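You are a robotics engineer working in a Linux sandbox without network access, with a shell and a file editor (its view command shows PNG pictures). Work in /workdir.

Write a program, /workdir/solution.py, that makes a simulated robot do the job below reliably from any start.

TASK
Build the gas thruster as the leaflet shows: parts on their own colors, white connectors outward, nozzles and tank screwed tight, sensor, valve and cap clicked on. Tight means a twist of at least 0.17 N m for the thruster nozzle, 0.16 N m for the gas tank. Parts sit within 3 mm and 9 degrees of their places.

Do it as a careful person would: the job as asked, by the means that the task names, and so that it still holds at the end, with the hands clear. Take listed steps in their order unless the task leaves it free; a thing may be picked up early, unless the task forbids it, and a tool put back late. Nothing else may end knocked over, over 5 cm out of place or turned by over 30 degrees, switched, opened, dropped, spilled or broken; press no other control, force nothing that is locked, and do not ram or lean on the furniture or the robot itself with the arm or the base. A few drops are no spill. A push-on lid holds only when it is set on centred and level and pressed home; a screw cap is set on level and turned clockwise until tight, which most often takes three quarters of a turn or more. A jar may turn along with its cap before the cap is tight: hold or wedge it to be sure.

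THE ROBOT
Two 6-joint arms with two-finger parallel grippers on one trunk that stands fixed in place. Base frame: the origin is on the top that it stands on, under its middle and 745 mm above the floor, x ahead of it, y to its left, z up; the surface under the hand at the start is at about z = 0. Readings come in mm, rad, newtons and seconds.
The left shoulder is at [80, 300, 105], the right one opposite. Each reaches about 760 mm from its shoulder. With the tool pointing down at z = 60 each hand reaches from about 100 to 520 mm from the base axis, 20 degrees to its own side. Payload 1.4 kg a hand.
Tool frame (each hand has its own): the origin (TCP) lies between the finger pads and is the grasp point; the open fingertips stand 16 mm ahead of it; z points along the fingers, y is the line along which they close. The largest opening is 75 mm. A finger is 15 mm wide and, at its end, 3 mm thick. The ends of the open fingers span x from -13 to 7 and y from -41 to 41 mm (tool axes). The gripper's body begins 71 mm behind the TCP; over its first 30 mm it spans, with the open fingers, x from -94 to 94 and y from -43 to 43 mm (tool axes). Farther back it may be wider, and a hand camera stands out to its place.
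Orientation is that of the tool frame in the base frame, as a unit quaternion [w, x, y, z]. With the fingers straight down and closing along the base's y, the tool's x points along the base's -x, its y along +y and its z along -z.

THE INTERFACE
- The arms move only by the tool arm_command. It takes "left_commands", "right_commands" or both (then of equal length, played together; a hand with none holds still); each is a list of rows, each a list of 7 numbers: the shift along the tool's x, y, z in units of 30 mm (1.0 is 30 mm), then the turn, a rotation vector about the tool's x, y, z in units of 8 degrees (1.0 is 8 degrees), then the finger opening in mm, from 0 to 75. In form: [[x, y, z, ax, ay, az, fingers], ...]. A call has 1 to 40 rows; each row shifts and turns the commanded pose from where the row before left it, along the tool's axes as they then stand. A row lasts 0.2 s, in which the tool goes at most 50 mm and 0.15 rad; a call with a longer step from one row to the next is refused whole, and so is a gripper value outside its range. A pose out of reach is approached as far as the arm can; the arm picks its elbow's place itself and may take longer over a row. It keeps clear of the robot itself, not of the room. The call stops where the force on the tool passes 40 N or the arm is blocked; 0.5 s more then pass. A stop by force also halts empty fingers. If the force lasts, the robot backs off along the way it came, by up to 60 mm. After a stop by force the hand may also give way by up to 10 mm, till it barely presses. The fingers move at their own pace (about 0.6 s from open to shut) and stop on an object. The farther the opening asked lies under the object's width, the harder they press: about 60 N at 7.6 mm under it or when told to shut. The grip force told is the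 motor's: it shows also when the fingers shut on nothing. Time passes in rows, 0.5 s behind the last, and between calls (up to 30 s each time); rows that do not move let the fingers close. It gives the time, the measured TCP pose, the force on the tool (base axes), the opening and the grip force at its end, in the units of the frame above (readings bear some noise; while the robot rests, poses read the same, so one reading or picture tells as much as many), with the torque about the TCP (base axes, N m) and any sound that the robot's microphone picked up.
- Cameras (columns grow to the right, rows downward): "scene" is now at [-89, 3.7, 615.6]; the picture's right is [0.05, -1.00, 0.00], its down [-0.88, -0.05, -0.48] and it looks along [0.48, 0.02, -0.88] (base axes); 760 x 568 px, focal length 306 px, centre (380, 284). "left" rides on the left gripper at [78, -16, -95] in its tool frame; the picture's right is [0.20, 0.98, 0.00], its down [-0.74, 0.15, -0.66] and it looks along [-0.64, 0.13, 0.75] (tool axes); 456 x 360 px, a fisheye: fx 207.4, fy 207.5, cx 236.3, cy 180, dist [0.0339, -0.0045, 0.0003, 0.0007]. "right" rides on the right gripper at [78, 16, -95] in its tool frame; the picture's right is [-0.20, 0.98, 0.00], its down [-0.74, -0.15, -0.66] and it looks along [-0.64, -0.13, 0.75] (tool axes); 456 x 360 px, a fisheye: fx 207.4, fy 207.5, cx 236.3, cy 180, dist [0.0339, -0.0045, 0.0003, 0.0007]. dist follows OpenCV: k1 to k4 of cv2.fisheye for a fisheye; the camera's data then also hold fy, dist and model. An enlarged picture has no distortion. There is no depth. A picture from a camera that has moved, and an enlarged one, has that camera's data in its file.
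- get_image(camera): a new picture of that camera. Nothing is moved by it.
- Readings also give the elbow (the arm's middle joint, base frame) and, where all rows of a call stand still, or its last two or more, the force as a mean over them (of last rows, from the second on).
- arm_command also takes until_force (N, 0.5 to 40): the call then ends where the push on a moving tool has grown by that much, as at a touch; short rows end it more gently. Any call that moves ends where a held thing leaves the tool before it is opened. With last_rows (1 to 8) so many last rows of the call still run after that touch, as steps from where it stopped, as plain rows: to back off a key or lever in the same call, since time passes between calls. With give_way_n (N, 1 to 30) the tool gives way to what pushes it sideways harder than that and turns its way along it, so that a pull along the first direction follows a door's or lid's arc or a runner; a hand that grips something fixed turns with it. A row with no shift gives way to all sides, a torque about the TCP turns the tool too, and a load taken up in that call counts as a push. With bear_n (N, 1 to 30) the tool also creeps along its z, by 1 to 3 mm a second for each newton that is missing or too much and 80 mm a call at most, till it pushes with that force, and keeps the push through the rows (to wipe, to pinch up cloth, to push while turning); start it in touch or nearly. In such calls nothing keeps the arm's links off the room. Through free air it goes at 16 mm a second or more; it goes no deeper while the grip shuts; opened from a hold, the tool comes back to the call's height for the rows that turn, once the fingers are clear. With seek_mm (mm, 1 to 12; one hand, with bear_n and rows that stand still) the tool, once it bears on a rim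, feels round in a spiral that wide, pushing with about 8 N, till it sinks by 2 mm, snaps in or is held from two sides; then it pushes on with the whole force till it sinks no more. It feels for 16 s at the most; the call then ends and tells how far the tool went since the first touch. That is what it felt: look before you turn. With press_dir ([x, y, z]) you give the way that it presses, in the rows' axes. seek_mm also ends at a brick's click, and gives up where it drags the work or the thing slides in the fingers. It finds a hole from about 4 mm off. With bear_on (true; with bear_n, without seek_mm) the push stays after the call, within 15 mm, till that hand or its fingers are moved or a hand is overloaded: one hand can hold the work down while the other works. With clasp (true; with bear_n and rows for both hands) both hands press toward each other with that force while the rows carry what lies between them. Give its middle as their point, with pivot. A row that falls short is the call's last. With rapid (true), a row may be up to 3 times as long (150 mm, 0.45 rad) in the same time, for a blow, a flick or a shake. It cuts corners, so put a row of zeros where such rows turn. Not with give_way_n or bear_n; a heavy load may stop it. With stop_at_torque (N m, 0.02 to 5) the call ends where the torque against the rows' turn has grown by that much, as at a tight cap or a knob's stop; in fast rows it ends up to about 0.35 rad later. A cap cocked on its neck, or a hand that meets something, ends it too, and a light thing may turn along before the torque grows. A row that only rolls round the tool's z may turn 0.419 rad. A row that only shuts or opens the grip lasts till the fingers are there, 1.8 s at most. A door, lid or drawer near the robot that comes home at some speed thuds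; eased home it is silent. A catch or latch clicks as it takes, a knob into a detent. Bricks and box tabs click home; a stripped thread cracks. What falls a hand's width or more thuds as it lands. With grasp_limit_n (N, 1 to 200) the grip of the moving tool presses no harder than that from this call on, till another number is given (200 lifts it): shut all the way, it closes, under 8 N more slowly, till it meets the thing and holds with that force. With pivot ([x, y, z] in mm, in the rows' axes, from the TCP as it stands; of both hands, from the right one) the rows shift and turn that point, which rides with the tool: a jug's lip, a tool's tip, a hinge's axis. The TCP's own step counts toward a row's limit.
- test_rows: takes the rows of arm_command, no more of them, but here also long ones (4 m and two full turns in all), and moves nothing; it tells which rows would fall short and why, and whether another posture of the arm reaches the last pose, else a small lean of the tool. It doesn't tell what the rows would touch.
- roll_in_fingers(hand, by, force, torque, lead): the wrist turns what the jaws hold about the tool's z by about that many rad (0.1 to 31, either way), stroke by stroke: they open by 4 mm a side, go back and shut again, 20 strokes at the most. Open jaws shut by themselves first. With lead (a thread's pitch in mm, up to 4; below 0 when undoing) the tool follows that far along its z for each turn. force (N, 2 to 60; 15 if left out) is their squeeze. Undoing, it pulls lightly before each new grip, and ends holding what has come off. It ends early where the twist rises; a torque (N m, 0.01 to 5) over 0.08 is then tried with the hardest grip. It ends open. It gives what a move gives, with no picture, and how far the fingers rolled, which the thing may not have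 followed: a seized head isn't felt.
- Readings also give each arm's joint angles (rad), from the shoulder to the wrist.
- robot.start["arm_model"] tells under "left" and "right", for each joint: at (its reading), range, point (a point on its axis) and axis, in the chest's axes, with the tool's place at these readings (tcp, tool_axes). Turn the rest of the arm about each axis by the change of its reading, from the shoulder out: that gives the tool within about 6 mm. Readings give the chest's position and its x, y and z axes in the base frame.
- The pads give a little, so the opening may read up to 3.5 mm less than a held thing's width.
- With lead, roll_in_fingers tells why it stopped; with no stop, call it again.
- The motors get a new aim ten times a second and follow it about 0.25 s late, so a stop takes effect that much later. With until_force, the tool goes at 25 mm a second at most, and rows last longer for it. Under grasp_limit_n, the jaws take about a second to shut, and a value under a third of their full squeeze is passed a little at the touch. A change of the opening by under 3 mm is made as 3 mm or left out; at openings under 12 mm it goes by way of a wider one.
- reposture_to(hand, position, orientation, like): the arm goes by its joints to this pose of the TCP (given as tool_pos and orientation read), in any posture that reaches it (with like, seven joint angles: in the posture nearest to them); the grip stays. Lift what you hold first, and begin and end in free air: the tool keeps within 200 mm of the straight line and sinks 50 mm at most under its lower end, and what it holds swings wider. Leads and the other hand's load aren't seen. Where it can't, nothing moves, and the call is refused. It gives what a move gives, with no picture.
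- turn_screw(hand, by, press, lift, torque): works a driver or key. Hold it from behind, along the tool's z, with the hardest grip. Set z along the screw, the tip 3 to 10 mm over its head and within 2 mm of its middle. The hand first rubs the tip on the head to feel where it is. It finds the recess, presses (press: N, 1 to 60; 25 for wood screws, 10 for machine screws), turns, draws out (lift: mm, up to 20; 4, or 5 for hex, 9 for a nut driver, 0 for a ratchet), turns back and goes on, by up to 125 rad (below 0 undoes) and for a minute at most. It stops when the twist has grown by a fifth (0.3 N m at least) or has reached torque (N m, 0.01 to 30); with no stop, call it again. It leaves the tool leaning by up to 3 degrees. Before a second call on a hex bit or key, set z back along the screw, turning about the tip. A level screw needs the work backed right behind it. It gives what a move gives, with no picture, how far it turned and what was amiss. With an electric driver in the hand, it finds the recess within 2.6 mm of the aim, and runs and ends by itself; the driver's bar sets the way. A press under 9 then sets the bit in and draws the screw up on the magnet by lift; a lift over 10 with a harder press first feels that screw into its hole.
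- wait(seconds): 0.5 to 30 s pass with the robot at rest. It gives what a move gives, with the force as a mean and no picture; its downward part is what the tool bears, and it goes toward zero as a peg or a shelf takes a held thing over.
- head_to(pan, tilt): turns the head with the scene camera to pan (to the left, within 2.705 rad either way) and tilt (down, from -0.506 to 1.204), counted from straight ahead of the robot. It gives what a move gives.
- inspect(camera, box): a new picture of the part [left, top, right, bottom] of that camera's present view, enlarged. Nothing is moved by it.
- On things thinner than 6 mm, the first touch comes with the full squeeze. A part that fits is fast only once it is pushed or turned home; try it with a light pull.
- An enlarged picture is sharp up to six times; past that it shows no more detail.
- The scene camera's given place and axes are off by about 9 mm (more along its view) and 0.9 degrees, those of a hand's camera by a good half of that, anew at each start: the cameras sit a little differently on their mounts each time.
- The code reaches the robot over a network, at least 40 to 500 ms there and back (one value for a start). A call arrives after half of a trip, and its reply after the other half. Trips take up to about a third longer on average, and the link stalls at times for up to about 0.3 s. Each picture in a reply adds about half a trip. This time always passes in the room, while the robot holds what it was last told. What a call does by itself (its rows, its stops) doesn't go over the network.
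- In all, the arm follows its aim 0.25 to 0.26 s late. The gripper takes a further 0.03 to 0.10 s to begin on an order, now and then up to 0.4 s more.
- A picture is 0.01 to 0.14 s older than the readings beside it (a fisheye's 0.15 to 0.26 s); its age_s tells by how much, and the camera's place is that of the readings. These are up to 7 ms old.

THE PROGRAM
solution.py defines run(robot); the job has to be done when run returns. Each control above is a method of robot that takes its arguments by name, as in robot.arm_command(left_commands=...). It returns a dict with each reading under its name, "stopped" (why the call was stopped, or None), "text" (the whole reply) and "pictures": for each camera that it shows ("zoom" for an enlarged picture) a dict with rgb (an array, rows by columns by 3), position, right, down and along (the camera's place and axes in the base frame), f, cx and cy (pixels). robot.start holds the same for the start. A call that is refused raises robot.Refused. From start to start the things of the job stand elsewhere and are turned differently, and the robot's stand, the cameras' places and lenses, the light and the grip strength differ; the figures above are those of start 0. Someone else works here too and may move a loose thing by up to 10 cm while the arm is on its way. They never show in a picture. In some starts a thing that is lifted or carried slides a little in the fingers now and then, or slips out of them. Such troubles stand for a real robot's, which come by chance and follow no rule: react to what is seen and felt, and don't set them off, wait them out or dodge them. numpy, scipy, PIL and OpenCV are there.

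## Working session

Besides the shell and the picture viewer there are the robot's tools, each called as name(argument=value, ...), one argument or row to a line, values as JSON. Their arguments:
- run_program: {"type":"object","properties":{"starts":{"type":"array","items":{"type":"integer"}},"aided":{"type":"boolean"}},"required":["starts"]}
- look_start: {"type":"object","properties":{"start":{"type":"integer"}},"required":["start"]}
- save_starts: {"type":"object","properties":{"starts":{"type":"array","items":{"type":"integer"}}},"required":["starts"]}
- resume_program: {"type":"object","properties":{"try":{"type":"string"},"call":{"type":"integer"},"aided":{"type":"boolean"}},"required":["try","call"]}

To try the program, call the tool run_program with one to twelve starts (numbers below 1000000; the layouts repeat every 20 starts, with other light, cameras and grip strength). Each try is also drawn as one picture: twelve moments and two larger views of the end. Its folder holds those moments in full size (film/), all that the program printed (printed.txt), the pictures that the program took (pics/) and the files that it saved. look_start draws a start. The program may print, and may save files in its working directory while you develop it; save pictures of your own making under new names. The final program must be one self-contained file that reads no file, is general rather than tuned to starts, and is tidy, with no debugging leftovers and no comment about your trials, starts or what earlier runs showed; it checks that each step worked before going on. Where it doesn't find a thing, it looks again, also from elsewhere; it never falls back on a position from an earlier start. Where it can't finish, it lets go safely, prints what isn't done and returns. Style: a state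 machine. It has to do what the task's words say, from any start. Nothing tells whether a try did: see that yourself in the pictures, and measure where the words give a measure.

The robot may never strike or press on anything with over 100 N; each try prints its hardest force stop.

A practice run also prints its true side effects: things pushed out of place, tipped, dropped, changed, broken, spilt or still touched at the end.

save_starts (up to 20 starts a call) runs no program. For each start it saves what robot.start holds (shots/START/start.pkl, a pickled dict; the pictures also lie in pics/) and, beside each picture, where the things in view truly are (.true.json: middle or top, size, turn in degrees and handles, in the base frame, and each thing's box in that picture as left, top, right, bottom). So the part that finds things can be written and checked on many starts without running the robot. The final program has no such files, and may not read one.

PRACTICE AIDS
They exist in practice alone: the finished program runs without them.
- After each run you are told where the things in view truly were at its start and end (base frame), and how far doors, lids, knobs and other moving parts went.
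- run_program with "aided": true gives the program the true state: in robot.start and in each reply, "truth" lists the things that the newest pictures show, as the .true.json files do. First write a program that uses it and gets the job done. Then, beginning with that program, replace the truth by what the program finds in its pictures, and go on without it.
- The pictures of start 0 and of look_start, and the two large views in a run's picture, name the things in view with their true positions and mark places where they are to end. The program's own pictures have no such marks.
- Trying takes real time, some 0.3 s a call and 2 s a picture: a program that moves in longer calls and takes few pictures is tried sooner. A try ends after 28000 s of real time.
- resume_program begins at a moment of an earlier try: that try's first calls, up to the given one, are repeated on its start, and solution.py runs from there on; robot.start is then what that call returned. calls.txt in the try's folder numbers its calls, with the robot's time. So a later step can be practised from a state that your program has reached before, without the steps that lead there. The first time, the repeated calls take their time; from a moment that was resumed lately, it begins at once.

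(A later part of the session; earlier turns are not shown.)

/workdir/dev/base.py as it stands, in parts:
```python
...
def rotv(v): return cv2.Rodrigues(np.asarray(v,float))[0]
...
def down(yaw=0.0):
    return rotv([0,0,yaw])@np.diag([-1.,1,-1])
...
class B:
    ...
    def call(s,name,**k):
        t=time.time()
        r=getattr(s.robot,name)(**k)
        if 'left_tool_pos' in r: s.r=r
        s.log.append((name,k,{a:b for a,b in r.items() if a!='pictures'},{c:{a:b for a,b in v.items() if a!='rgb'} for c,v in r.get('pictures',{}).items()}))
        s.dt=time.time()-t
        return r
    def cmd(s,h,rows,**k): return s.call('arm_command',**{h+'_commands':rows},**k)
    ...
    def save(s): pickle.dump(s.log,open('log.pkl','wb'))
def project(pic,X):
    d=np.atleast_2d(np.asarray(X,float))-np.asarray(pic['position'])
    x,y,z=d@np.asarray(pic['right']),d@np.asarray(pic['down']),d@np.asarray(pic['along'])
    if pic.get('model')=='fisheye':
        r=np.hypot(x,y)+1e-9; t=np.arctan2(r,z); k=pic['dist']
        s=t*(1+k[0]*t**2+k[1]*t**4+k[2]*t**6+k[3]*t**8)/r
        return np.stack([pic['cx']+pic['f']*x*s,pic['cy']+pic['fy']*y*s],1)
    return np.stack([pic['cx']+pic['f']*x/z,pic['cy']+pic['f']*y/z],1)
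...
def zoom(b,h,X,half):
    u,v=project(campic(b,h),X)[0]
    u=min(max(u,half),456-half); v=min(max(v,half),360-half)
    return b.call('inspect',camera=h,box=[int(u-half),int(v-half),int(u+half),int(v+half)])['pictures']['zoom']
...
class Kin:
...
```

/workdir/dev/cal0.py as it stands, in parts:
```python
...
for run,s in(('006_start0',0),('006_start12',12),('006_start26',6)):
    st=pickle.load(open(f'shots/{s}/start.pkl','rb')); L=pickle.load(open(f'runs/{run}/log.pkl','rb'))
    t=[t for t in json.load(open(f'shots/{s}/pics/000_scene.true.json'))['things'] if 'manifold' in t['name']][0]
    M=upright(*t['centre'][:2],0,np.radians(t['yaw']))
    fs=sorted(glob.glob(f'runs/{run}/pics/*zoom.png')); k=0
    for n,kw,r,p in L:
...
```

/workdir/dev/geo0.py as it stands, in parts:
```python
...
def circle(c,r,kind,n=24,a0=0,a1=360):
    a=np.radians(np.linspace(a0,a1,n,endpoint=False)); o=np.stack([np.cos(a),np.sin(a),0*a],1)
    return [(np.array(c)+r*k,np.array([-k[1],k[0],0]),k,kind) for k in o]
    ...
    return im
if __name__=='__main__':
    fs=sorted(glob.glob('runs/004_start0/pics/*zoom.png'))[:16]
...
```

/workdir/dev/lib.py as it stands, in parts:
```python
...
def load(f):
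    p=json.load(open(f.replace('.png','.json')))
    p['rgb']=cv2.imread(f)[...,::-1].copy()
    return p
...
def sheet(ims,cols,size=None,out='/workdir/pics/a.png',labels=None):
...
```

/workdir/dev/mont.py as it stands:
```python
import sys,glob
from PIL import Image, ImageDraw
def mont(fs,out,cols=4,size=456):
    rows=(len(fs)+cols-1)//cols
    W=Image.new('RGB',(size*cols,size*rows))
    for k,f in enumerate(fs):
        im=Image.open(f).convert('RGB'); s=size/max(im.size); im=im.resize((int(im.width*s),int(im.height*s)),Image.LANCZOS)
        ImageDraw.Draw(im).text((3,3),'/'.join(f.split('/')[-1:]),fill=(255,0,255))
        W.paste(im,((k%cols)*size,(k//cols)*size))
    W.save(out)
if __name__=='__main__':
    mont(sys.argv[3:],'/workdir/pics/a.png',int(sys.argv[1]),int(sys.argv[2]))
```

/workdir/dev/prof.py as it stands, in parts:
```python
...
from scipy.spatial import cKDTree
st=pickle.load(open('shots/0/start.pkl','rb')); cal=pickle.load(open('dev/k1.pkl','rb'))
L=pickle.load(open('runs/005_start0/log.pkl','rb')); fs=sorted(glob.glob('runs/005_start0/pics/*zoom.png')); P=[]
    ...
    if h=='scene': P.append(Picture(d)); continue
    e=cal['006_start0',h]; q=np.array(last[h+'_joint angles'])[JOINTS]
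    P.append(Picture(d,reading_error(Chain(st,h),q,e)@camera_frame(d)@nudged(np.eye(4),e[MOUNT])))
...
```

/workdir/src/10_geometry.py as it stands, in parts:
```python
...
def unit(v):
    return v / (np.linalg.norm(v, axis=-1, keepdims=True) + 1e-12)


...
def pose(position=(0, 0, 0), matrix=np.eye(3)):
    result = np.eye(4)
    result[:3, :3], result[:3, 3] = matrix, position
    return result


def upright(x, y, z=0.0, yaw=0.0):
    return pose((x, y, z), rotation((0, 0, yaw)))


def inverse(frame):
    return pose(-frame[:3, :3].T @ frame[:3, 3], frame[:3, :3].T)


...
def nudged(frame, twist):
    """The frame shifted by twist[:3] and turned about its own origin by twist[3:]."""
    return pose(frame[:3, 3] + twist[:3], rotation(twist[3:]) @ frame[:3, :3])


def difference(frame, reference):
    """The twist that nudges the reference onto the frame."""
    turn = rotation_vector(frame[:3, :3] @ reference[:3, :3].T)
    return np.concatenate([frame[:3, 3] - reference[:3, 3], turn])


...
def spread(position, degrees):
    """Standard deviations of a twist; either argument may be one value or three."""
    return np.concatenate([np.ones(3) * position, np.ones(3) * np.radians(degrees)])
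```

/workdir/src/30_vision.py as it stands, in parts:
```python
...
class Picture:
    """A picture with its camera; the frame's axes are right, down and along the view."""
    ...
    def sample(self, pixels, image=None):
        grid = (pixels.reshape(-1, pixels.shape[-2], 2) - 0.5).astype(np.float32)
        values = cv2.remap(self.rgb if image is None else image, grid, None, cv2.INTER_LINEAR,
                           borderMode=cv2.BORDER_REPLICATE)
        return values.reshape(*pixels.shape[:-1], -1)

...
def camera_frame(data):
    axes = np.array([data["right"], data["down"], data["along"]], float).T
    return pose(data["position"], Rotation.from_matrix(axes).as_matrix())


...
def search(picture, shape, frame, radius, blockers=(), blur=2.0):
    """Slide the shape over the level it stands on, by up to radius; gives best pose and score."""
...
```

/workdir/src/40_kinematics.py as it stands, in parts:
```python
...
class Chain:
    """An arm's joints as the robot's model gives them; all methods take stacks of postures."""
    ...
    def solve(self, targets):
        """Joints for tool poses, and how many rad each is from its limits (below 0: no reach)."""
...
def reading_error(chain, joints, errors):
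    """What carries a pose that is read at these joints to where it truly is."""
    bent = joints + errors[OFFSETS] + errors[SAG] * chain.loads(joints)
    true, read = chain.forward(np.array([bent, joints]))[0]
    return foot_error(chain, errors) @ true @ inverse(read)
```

run_program(
  starts=[0],
  aided=true,
)

```text
start 0: the program ran to its end; ended at 154 s after 151 calls; force stops 0; side effects: none; picture: runs/007_start0/film.png
truly, at the start (base frame, mm): thruster manifold middle [353.0, 74.0, 24.0], turned -91.0 degrees; blue valve coil middle [364.0, 248.0, 12.0], turned 1.0 degrees; blue valve coil middle [210.0, 10.0, 12.0], turned 163.0 degrees; green valve coil middle [465.0, 48.0, 12.0], turned 161.0 degrees; green valve coil middle [270.0, -259.0, 12.0], turned 58.0 degrees; bronze filter middle [425.0, 430.0, 18.0], turned -13.0 degrees; heater collar middle [441.0, -151.0, 14.0], turned -121.0 degrees; thruster nozzle middle [317.0, 300.0, 17.0], turned -169.0 degrees; thruster nozzle middle [245.0, 369.0, 17.0], turned 15.0 degrees; thruster nozzle middle [160.0, -58.0, 17.0], turned -139.0 degrees; thruster nozzle middle [424.0, -313.0, 17.0], turned -108.0 degrees; gas tank middle [155.0, -185.0, 49.0], turned 10.0 degrees; pressure sensor middle [482.0, 146.0, 17.0], turned 150.0 degrees; relief valve middle [380.0, 190.0, 14.0], turned -137.0 degrees; fill port cap middle [304.0, -82.0, 10.0], turned -146.0 degrees; leaflet middle [620.0, 101.0, 133.0], turned -89.0 degrees
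truly, at the end (base frame, mm): thruster manifold middle [353.0, 74.0, 24.0], turned -91.0 degrees; blue valve coil middle [364.0, 248.0, 12.0], turned 1.0 degrees; blue valve coil middle [210.0, 10.0, 12.0], turned 163.0 degrees; green valve coil middle [465.0, 48.0, 12.0], turned 161.0 degrees; green valve coil middle [270.0, -259.0, 12.0], turned 58.0 degrees; bronze filter middle [425.0, 430.0, 18.0], turned -13.0 degrees; heater collar middle [441.0, -151.0, 14.0], turned -121.0 degrees; thruster nozzle middle [317.0, 300.0, 17.0], turned -169.0 degrees; thruster nozzle middle [245.0, 369.0, 17.0], turned 15.0 degrees; thruster nozzle middle [160.0, -58.0, 17.0], turned -139.0 degrees; thruster nozzle middle [424.0, -313.0, 17.0], turned -108.0 degrees; gas tank middle [155.0, -185.0, 49.0], turned 10.0 degrees; pressure sensor middle [482.0, 146.0, 17.0], turned 150.0 degrees; relief valve middle [380.0, 190.0, 14.0], turned -137.0 degrees; fill port cap middle [304.0, -82.0, 10.0], turned -146.0 degrees; yellow plug middle [293.0, -638.0, 7.0], turned -90.0 degrees
 [0.3, 0.6, 2.5] T [-0.1, 0.02, -0.04] gap 75.0 0.1 q [0.815, -0.394, 0.0, 2.232, -0.089, 1.34, 1.529] None dt 0.99
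REP time_s: 125.0 | left_tool_pos: [250.8, 329.9, 150.1] | left_orientation: [0.095, -0.002, 0.995, 0.002] | left_wrist_force: [1.0, -0.8, 1.0] | left_wrist_torqu
rep t 125.0 p [270.7  40.1 299.7] rot [ 0.16 -0.04 -0.11] F [0.0, 1.4, 3.1] T [-0.05, 0.13, -0.03] gap 75.0 0.0 q [1.182, -0.415, 0.0, 2.248, -0.086, 1.705, -1.545] None dt 1.48
REP time_s: 128.2 | left_tool_pos: [250.7, 329.9, 150.0] | left_orientation: [0.095, -0.002, 0.995, 0.002] | left_wrist_force: [1.3, -0.4, 0.6] | left_wrist_torqu
rep t 128.2 p [269.2  39.8 298.8] rot [-0.11 -0.23  0.02] F [-1.8, -1.9, -3.0] T [0.03, -0.12, 0.02] gap 75.0 0.1 q [0.871, -0.387, 0.0, 2.114, 0.023, 1.398, 0.764] None dt 1.20
REP time_s: 130.8 | left_tool_pos: [250.7, 329.9, 150.0] | left_orientation: [0.095, -0.002, 0.995, 0.002] | left_wrist_force: [1.9, 0.1, 0.9] | left_wrist_torque
rep t 130.8 p [270.3  39.8 298.6] rot [-0.08  0.27  0.25] F [-0.6, -3.0, -4.3] T [0.14, 0.0, 0.02] gap 75.0 0.1 q [0.993, -0.384, 0.0, 2.058, 0.075, 1.513, -0.007] None dt 0.73
REP time_s: 134.0 | left_tool_pos: [250.6, 329.9, 150.0] | left_orientation: [0.095, -0.002, 0.995, 0.002] | left_wrist_force: [1.2, 0.6, 1.2] | left_wrist_torque
rep t 134.0 p [270.   41.4 299.9] rot [ 0.01 -0.   -0.1 ] F [3.1, 2.2, 3.1] T [-0.11, 0.01, 0.03] gap 24.2 0.1 q [0.82, -0.396, 0.0, 2.232, -0.086, 1.349, 1.531] None dt 1.10
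REP time_s: 137.4 | left_tool_pos: [250.6, 329.9, 149.9] | left_orientation: [0.095, -0.002, 0.995, 0.002] | left_wrist_force: [1.2, -0.6, 1.4] | left_wrist_torqu
rep t 137.4 p [270.8  40.3 299.4] rot [ 0.11  0.39 -0.06] F [1.0, 1.4, 2.1] T [-0.05, 0.07, 0.05] gap 24.2 0.0 q [1.182, -0.415, 0.0, 2.244, -0.08, 1.702, -1.541] None dt 1.06
REP time_s: 140.5 | left_tool_pos: [250.6, 329.9, 149.9] | left_orientation: [0.095, -0.002, 0.995, 0.002] | left_wrist_force: [1.7, -0.1, 0.4] | left_wrist_torqu
rep t 140.5 p [270.   39.7 298.6] rot [-0.03  0.2   0.05] F [-0.9, 1.5, -1.5] T [0.03, -0.09, -0.05] gap 24.2 0.0 q [0.866, -0.386, 0.0, 2.112, 0.024, 1.391, 0.77] None dt 0.99
REP time_s: 143.3 | left_tool_pos: [250.6, 329.8, 149.9] | left_orientation: [0.095, -0.002, 0.995, 0.002] | left_wrist_force: [1.1, -0.7, 0.8] | left_wrist_torqu
rep t 143.3 p [ 329.3 -250.3  140.9] rot [ 0.11 -0.46  0.  ] F [-7.5, -1.7, -2.9] T [-0.05, -0.09, -0.04] gap 24.2 0.1 q [0.159, 0.164, 0.0, 1.583, 1.386, 1.571, 0.159] None dt 0.82
```

```bash
cd /workdir; grep -v REP runs/007_start0/printed.txt | head -5 | cut -c1-220; ls runs/007_start0/pics | grep png | tr '\n' ' '; python3 dev/mont.py 4 490 $(ls runs/007_start0/pics/*zoom.png) $(ls runs/007_start0/pics/*right.png | tail -1)
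cat > dev/fr.py <<'EOF'
exec(open('/workdir/dev/lib.py').read())
sys.path.insert(0,'dev'); import base
st=pickle.load(open('shots/0/start.pkl','rb')); C=Chain(st,'right')
O=pickle.load(open('runs/007_start0/fr.pkl','rb'))
qc=C.solve(np.array([pose(p,R) for p,R,r,t in O]))[0]; qm=np.array([np.array(r['right_joint angles'])[JOINTS] for p,R,r,t in O])
W=np.full((1200,1800,3),255,np.uint8)
for j in range(6):
    for a,sl in enumerate((slice(0,len(O)//2),slice(len(O)//2,None))):
        m=qc[sl,j].mean()
        for q,c in((qc,(255,0,0)),(qm,(0,0,255))):
            pts=np.int32([[a*900+10+i*16,100+200*j-(v-m)*2500] for i,v in enumerate(q[sl,j])]); cv2.polylines(W,[pts],0,c,1)
            for p in pts: cv2.circle(W,tuple(p),2,c,-1)
cv2.imwrite('pics/b.png',W)
print(np.percentile((qc-qm)*1000,[5,25,50,75,95],axis=0))
EOF
python3 dev/fr.py
```

```text
rep t 0.8 p [ 397.4 -296.7  118.8] rot [0. 0. 0.] F [0.2, 0.3, -0.3] T [0.01, 0.01, -0.01] gap 75.0 0.0 q [0.007, 0.464, 0.0, 1.283, 1.429, 1.566, 0.007] None dt 0.56
rep t 1.8 p [ 350.7 -298.7  120. ] rot [0. 0. 0.] F [4.7, 0.8, 1.4] T [0.0, 0.05, 0.0] gap 75.0 0.1 q [0.003, 0.239, 0.0, 1.578, 1.325, 1.571, 0.003] None dt 0.61
rep t 59.5 p [271.1 -98.7 124.3] rot [ 0.6   0.28 -0.02] F [-1.4, -1.8, -1.7] T [0.11, -0.02, 0.07] gap 75.0 0.1 q [0.642, 0.176, 0.0, 1.637, 1.325, 1.56, 0.843] None dt 1.03
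rep t 117.4 p [250.9 329.9 150.1] rot [0.22 0.44 0.14] F [2.7, -0.1, 2.9] T [-0.01, 0.05, 0.03] gap 75.0 0.1 q [-0.143, -0.304, 0.0, 1.965, 1.29, 1.546, -0.14] None dt 1.22
rep t 118.8 p [271.3  40.1 306.2] rot [ 0.7  -0.14 -0.02] F [-0.6, 3.1, 2.7] T [0.02, 0.06, -0.12] gap 75.0 0.0 q [0.995, -0.384, 0.0, 2.042, 0.073, 1.518, -0.005] None dt 1.01
000_left.png 000_right.png 000_scene.png 134_scene.png 137_zoom.png 140_zoom.png 144_zoom.png 147_zoom.png 151_zoom.png 154_zoom.png 157_zoom.png 161_zoom.png 164_zoom.png 166_zoom.png 169_zoom.png 171_zoom.png 173_zoom.png 174_right.png [[-5.63 -8.68 -6.29 -6.32 -4.54 -7.13]
 [-3.5  -4.04 -2.61 -3.58 -2.4  -3.47]
 [-1.21 -1.28  1.06 -0.13  0.67 -1.45]
 [ 0.84  2.06  3.39  2.29  3.28  1.97]
 [ 4.05  5.41  7.75  5.76  7.24  5.11]]
```

View /workdir/pics/a.png

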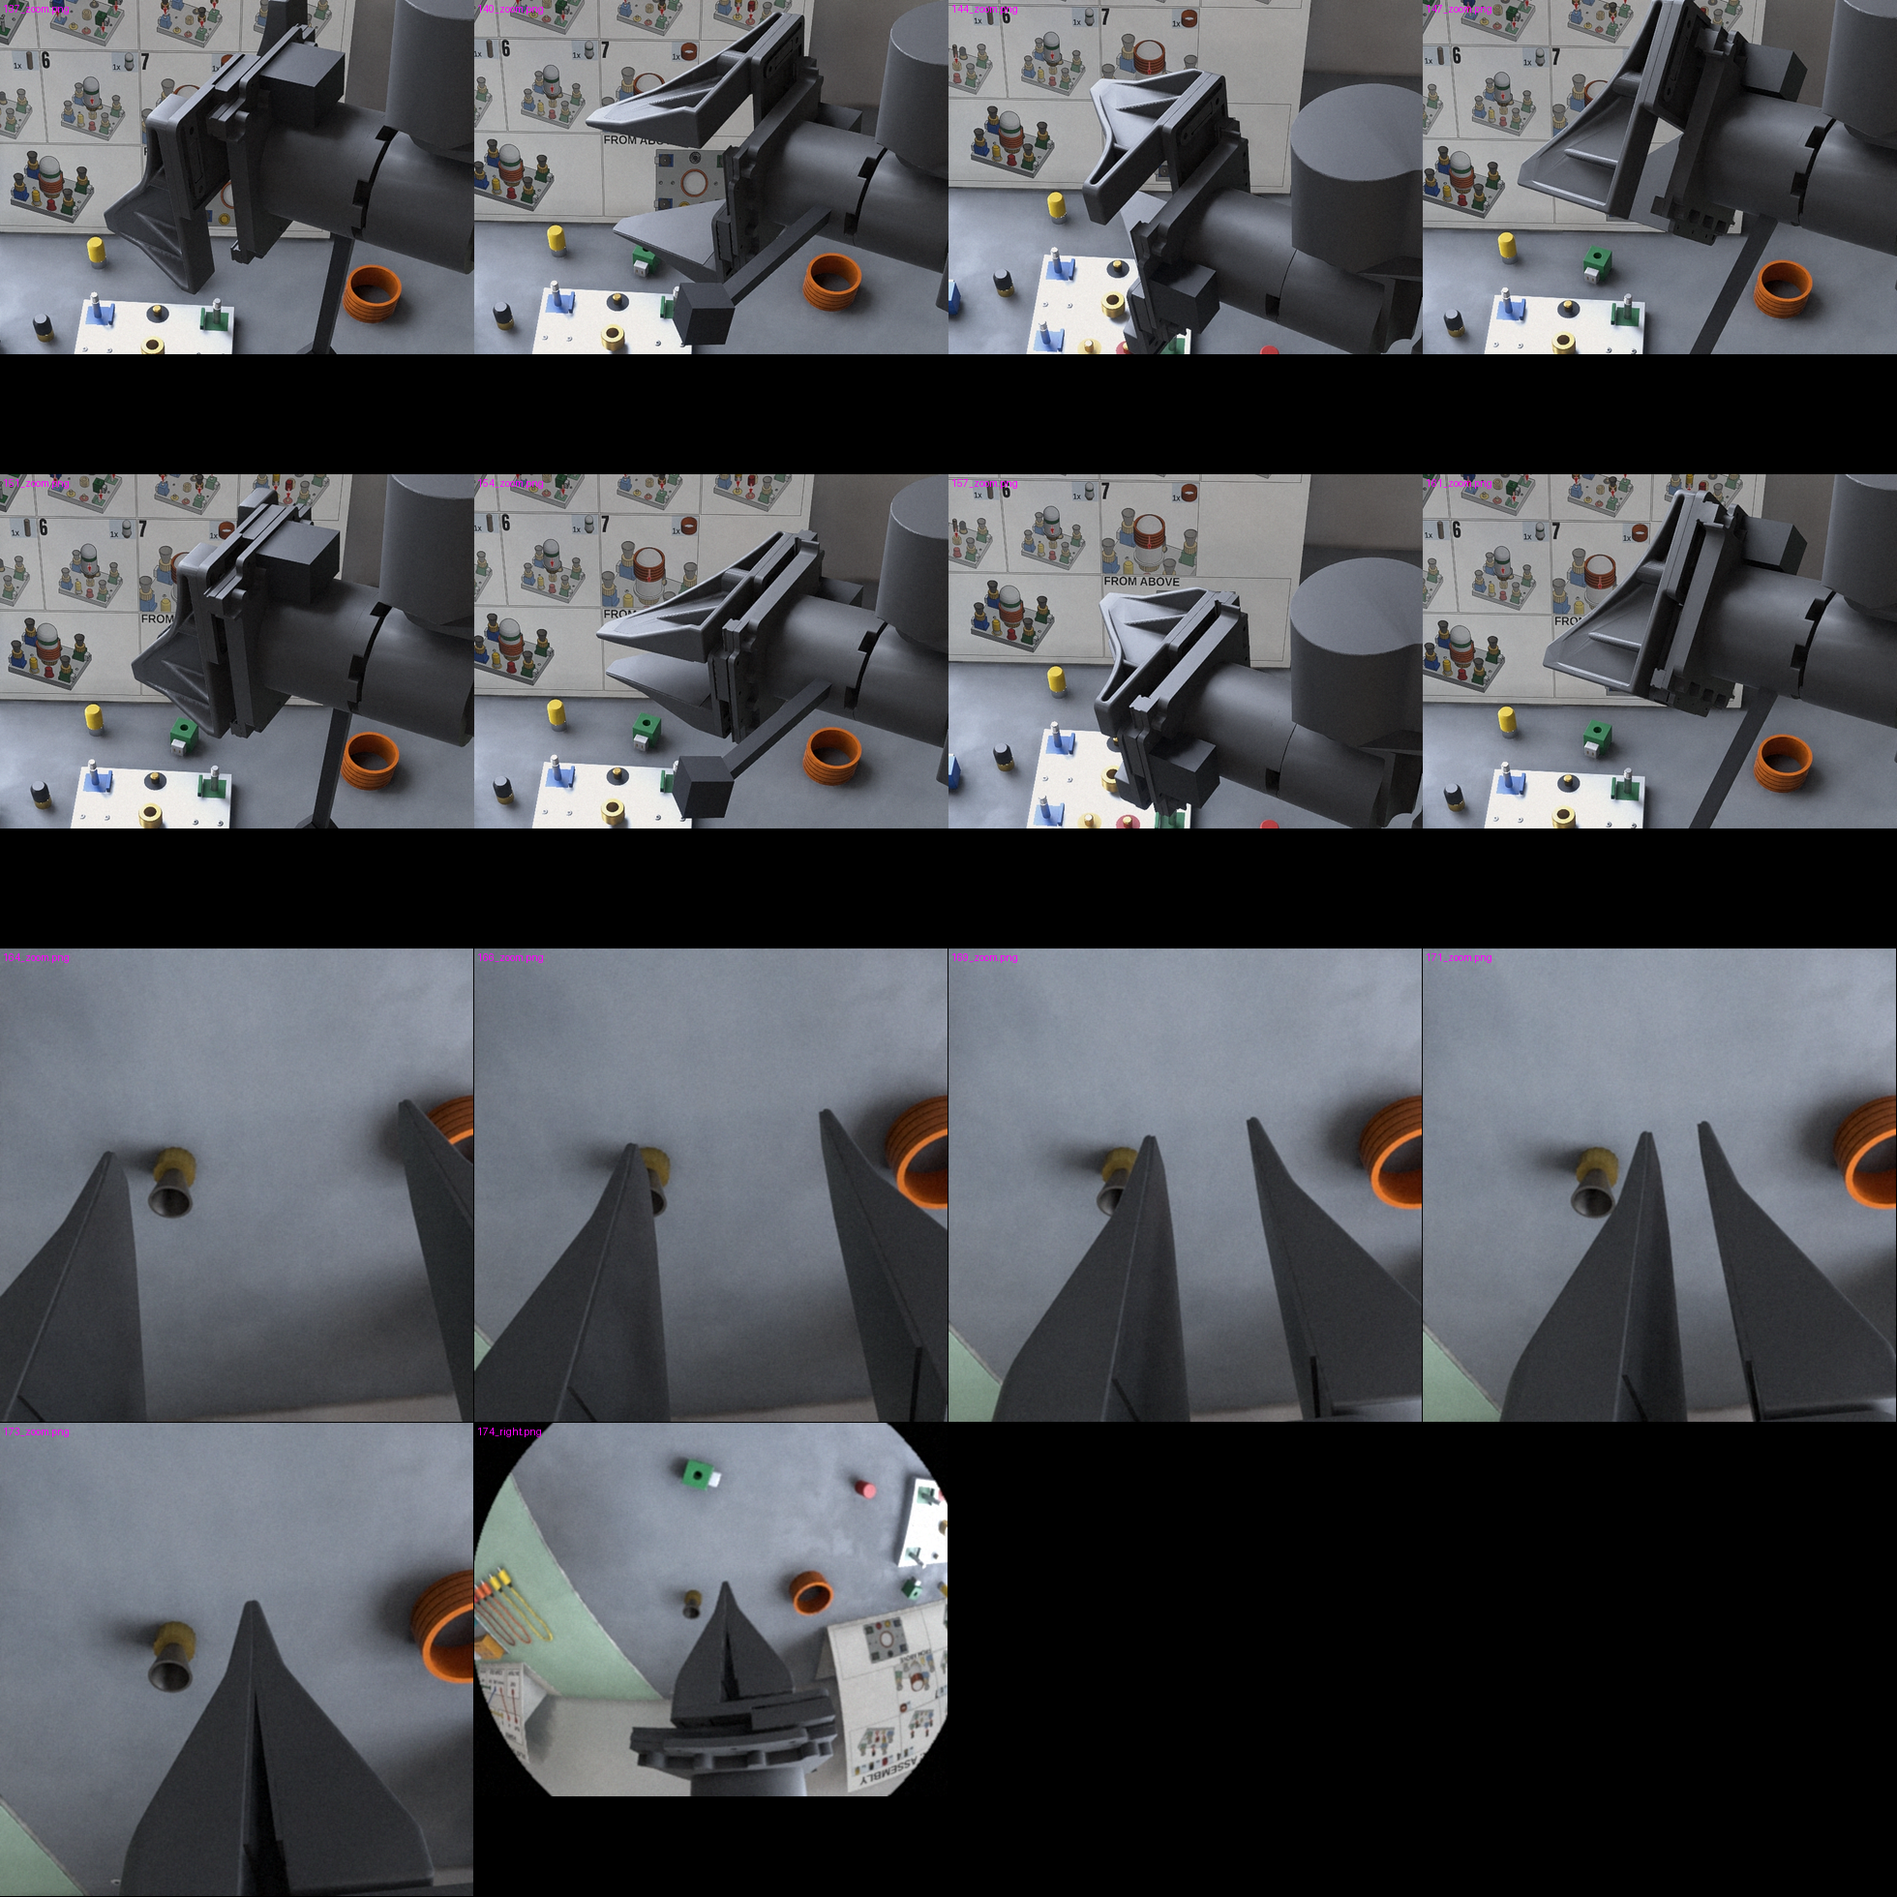

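View /workdir/pics/b.png

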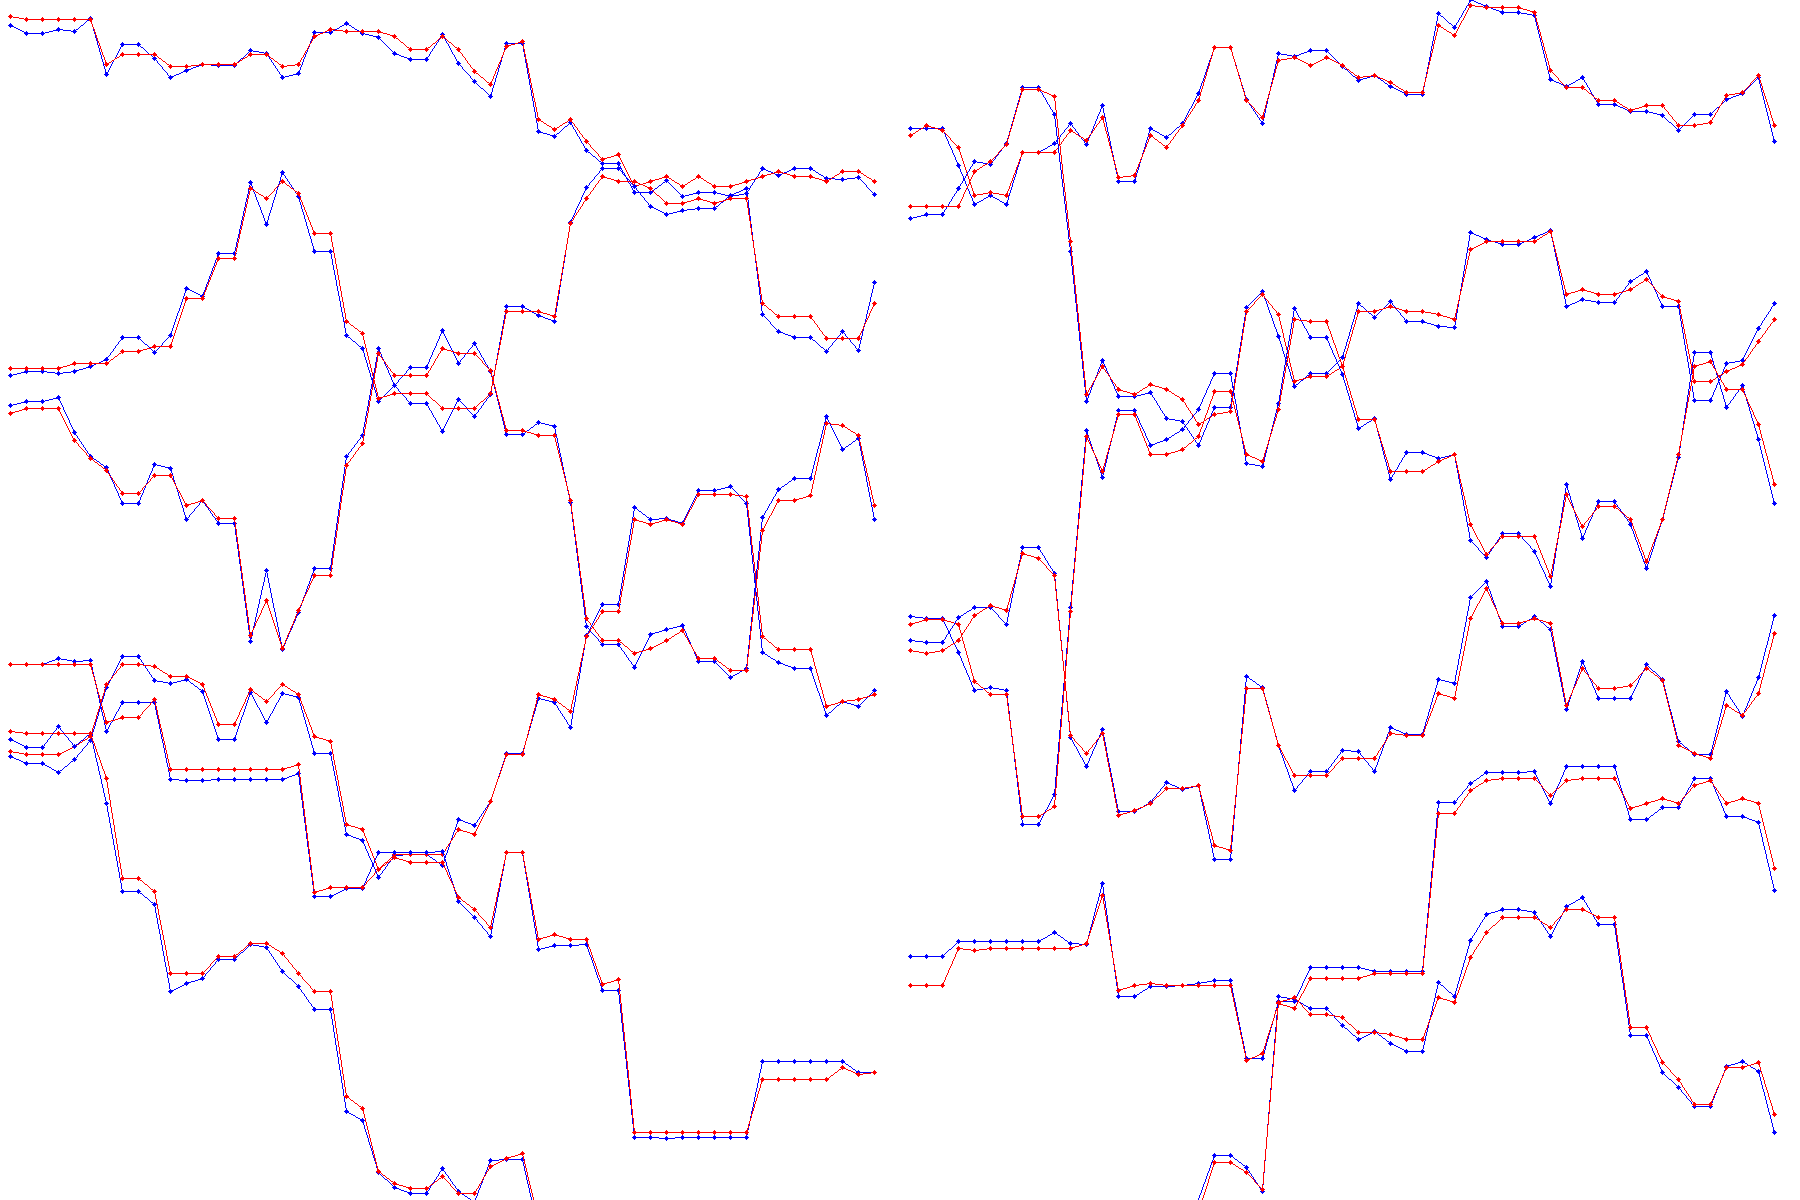

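```bash
cd /workdir; cat > dev/e6.py <<'EOF'
def run(robot):
    b=B(robot); h='right'; K=Kin(robot.start,h)
    def rep(h,p,R):
        x,y,z,w=Rot.from_matrix(R).as_quat()
        try:
            r=b.call('reposture_to',hand=h,position=[float(v) for v in p],orientation=[float(v) for v in(w,x,y,z)]); return True
        except robot.Refused as e: print('refused',str(e)[:100]); return False
    rep('left',[250,330,150],down()@rotv([0,-.2,0]))
    rep(h,[300,-200,200],down(.5)@rotv([0,-.6,0]))
    sc=b.call('get_image',camera='scene')['pictures']['scene']
    M=np.array([353,74,20.]); u,v=project(sc,M)[0]; b.call('inspect',camera='scene',box=[int(u-64),int(v-48),int(u+64),int(v+48)])
    p=np.array([270,90,330.]); s=p-sc['position']; s/=np.linalg.norm(s); z=np.array([0,1.,0]); z-=s*(s@z); z/=np.linalg.norm(z)
    R0=np.array([s,np.cross(z,s),z]).T
    for g in(75,24):
        for roll in(0,np.pi/2,-np.pi/2,.8):
            R=R0@rotv([0,0,roll])
            if rep(h,p,R):
                b.cmd(h,[[0,0,0,0,0,0,g]]*4); p1,R=pose(b.r,h)
                u,v=project(sc,p1+R@[-15,0,-55])[0]
                b.call('inspect',camera='scene',box=[int(u-100),int(v-75),int(u+100),int(v+75)])
                u,v=project(sc,p1+R@[-15,0,-130])[0]
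                if g==75: b.call('inspect',camera='scene',box=[int(u-160),int(v-120),int(u+160),int(v+120)])
    b.save()
EOF
cat dev/base.py dev/e6.py > solution.py
```

```text
(no output)
```

run_program(
  starts=[0],
  aided=true,
)

```text
start 0: the program ran to its end; ended at 20 s after 27 calls; force stops 0; side effects: none; picture: runs/008_start0/film.png
truly, at the start (base frame, mm): thruster manifold middle [353.0, 74.0, 24.0], turned -91.0 degrees; blue valve coil middle [364.0, 248.0, 12.0], turned 1.0 degrees; blue valve coil middle [210.0, 10.0, 12.0], turned 163.0 degrees; green valve coil middle [465.0, 48.0, 12.0], turned 161.0 degrees; green valve coil middle [270.0, -259.0, 12.0], turned 58.0 degrees; bronze filter middle [425.0, 430.0, 18.0], turned -13.0 degrees; heater collar middle [441.0, -151.0, 14.0], turned -121.0 degrees; thruster nozzle middle [317.0, 300.0, 17.0], turned -169.0 degrees; thruster nozzle middle [245.0, 369.0, 17.0], turned 15.0 degrees; thruster nozzle middle [160.0, -58.0, 17.0], turned -139.0 degrees; thruster nozzle middle [424.0, -313.0, 17.0], turned -108.0 degrees; gas tank middle [155.0, -185.0, 49.0], turned 10.0 degrees; pressure sensor middle [482.0, 146.0, 17.0], turned 150.0 degrees; relief valve middle [380.0, 190.0, 14.0], turned -137.0 degrees; fill port cap middle [304.0, -82.0, 10.0], turned -146.0 degrees; leaflet middle [620.0, 101.0, 133.0], turned -89.0 degrees
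truly, at the end (base frame, mm): thruster manifold middle [353.0, 74.0, 24.0], turned -91.0 degrees; blue valve coil middle [364.0, 248.0, 12.0], turned 1.0 degrees; blue valve coil middle [210.0, 10.0, 12.0], turned 163.0 degrees; green valve coil middle [465.0, 48.0, 12.0], turned 161.0 degrees; green valve coil middle [270.0, -259.0, 12.0], turned 58.0 degrees; bronze filter middle [425.0, 430.0, 18.0], turned -13.0 degrees; heater collar middle [441.0, -151.0, 14.0], turned -121.0 degrees; thruster nozzle middle [317.0, 300.0, 17.0], turned -169.0 degrees; thruster nozzle middle [245.0, 369.0, 17.0], turned 15.0 degrees; thruster nozzle middle [160.0, -58.0, 17.0], turned -139.0 degrees; thruster nozzle middle [424.0, -313.0, 17.0], turned -108.0 degrees; gas tank middle [155.0, -185.0, 49.0], turned 10.0 degrees; pressure sensor middle [482.0, 146.0, 17.0], turned 150.0 degrees; relief valve middle [380.0, 190.0, 14.0], turned -137.0 degrees; fill port cap middle [304.0, -82.0, 10.0], turned -146.0 degrees; scorched rotor middle [245.0, 730.0, 8.0], turned -90.0 degrees
refused it found no way there; nothing moved
refused it found no way there; nothing moved
```

```bash
cd /workdir; cat > dev/grip0.py <<'EOF'
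exec(open('/workdir/dev/lib.py').read())
sys.path.insert(0,'dev'); import base
st=pickle.load(open('shots/0/start.pkl','rb')); cal=pickle.load(open('dev/k1.pkl','rb')); e=cal['006_start0','right']; C=Chain(st,'right')
def grab(run):
    L=pickle.load(open(f'runs/{run}/log.pkl','rb')); fs=sorted(glob.glob(f'runs/{run}/pics/*zoom.png')); P=[]
    for n,kw,r,p in L:
        if 'left_tool_pos' in r: last=r
        if n!='inspect': continue
        d=load(fs[len(P)]); E=reading_error(C,np.array(last['right_joint angles'])[JOINTS],e)
        P.append((kw['camera'],d,E@pose(*base.pose(last,'right')),last['right_finger_gap'],E))
    return P
P=grab('008_start0')
pic=Picture(P[0][1]); M=upright(353,74,0,np.radians(-91)); F,sc=search(pic,MANIFOLD,M,30,blur=3); f=fit([pic],MANIFOLD,F,spread(15,1.5),windows=(14,10,7,5,3,3)); fix=M@inverse(f.frame)
print(f.support,difference(f.frame,M),np.sqrt(np.diag(np.linalg.inv(f.information))))
G=[]
for c,d,T,g,E in P[1:]+grab('007_start0'):
    fr=fix@camera_frame(d) if c=='scene' else E@camera_frame(d)@nudged(np.eye(4),e[MOUNT])
    G.append((Picture(d,inverse(T)@fr),g))
def rect(pic,a,b,o=np.zeros(3),S=4,rng=((-130,110),(-150,30))):
    A,Bv=np.meshgrid(np.arange(rng[0][0],rng[0][1],1/S),np.arange(rng[1][0],rng[1][1],1/S))
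    X=o+A[...,None]*np.eye(3)[a]+Bv[...,None]*np.eye(3)[b]; im=pic.sample(pic.project(X)); im=(255*(np.clip(im,0,255)/255)**.6).astype(np.uint8)
    for v in range(-200,200,10):
        c=(255,0,0) if v==0 else (0,200,255) if v%50==0 else (0,110,140)
        x=int((v-rng[0][0])*S); y=int((v-rng[1][0])*S)
        if 0<=x<im.shape[1]: im[::3,x]=c; cv2.putText(im,str(v),(x,10),0,.35,(255,255,0))
        if 0<=y<im.shape[0]: im[y,::3]=c; cv2.putText(im,str(v),(0,y),0,.35,(255,255,0))
    return im
if __name__=='__main__':
    ims=[]
    for pic,g in G[:9]:
        s=unit(pic.eye); print(pic.eye,g,pic.lens.focal)
        if pic.lens.focal>1000 and np.abs(s[:2]).max()>.9: ims.append(rect(pic,0 if abs(s[1])>.7 else 1,2,o=np.array([0,g/2*np.sign(s[1]),0]) if abs(s[1])>.7 else np.zeros(3)))
    sheet(ims,2)
EOF
python3 dev/grip0.py
```

```text
1.0 [-7.3  -5.91  6.03 -0.01 -0.    0.  ] [0.37 0.08 0.49 0.   0.   0.  ]
[-451.32   -7.48   -6.1 ] 75.0 1158.0
[-451.32   -7.48   -6.1 ] 75.0 723.7
[ -9.1  452.24  -5.58] 75.0 1158.0
[ -9.1  452.24  -5.58] 75.0 723.7
[-320.2   321.46   -4.38] 75.0 1158.0
[-320.2   321.46   -4.38] 75.0 723.7
[-455.8    -7.63   -5.17] 24.2 1158.0
[ -7.42 452.69  -5.61] 24.2 1158.0
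[-322.5   319.47   -2.98] 24.2 1158.0
```

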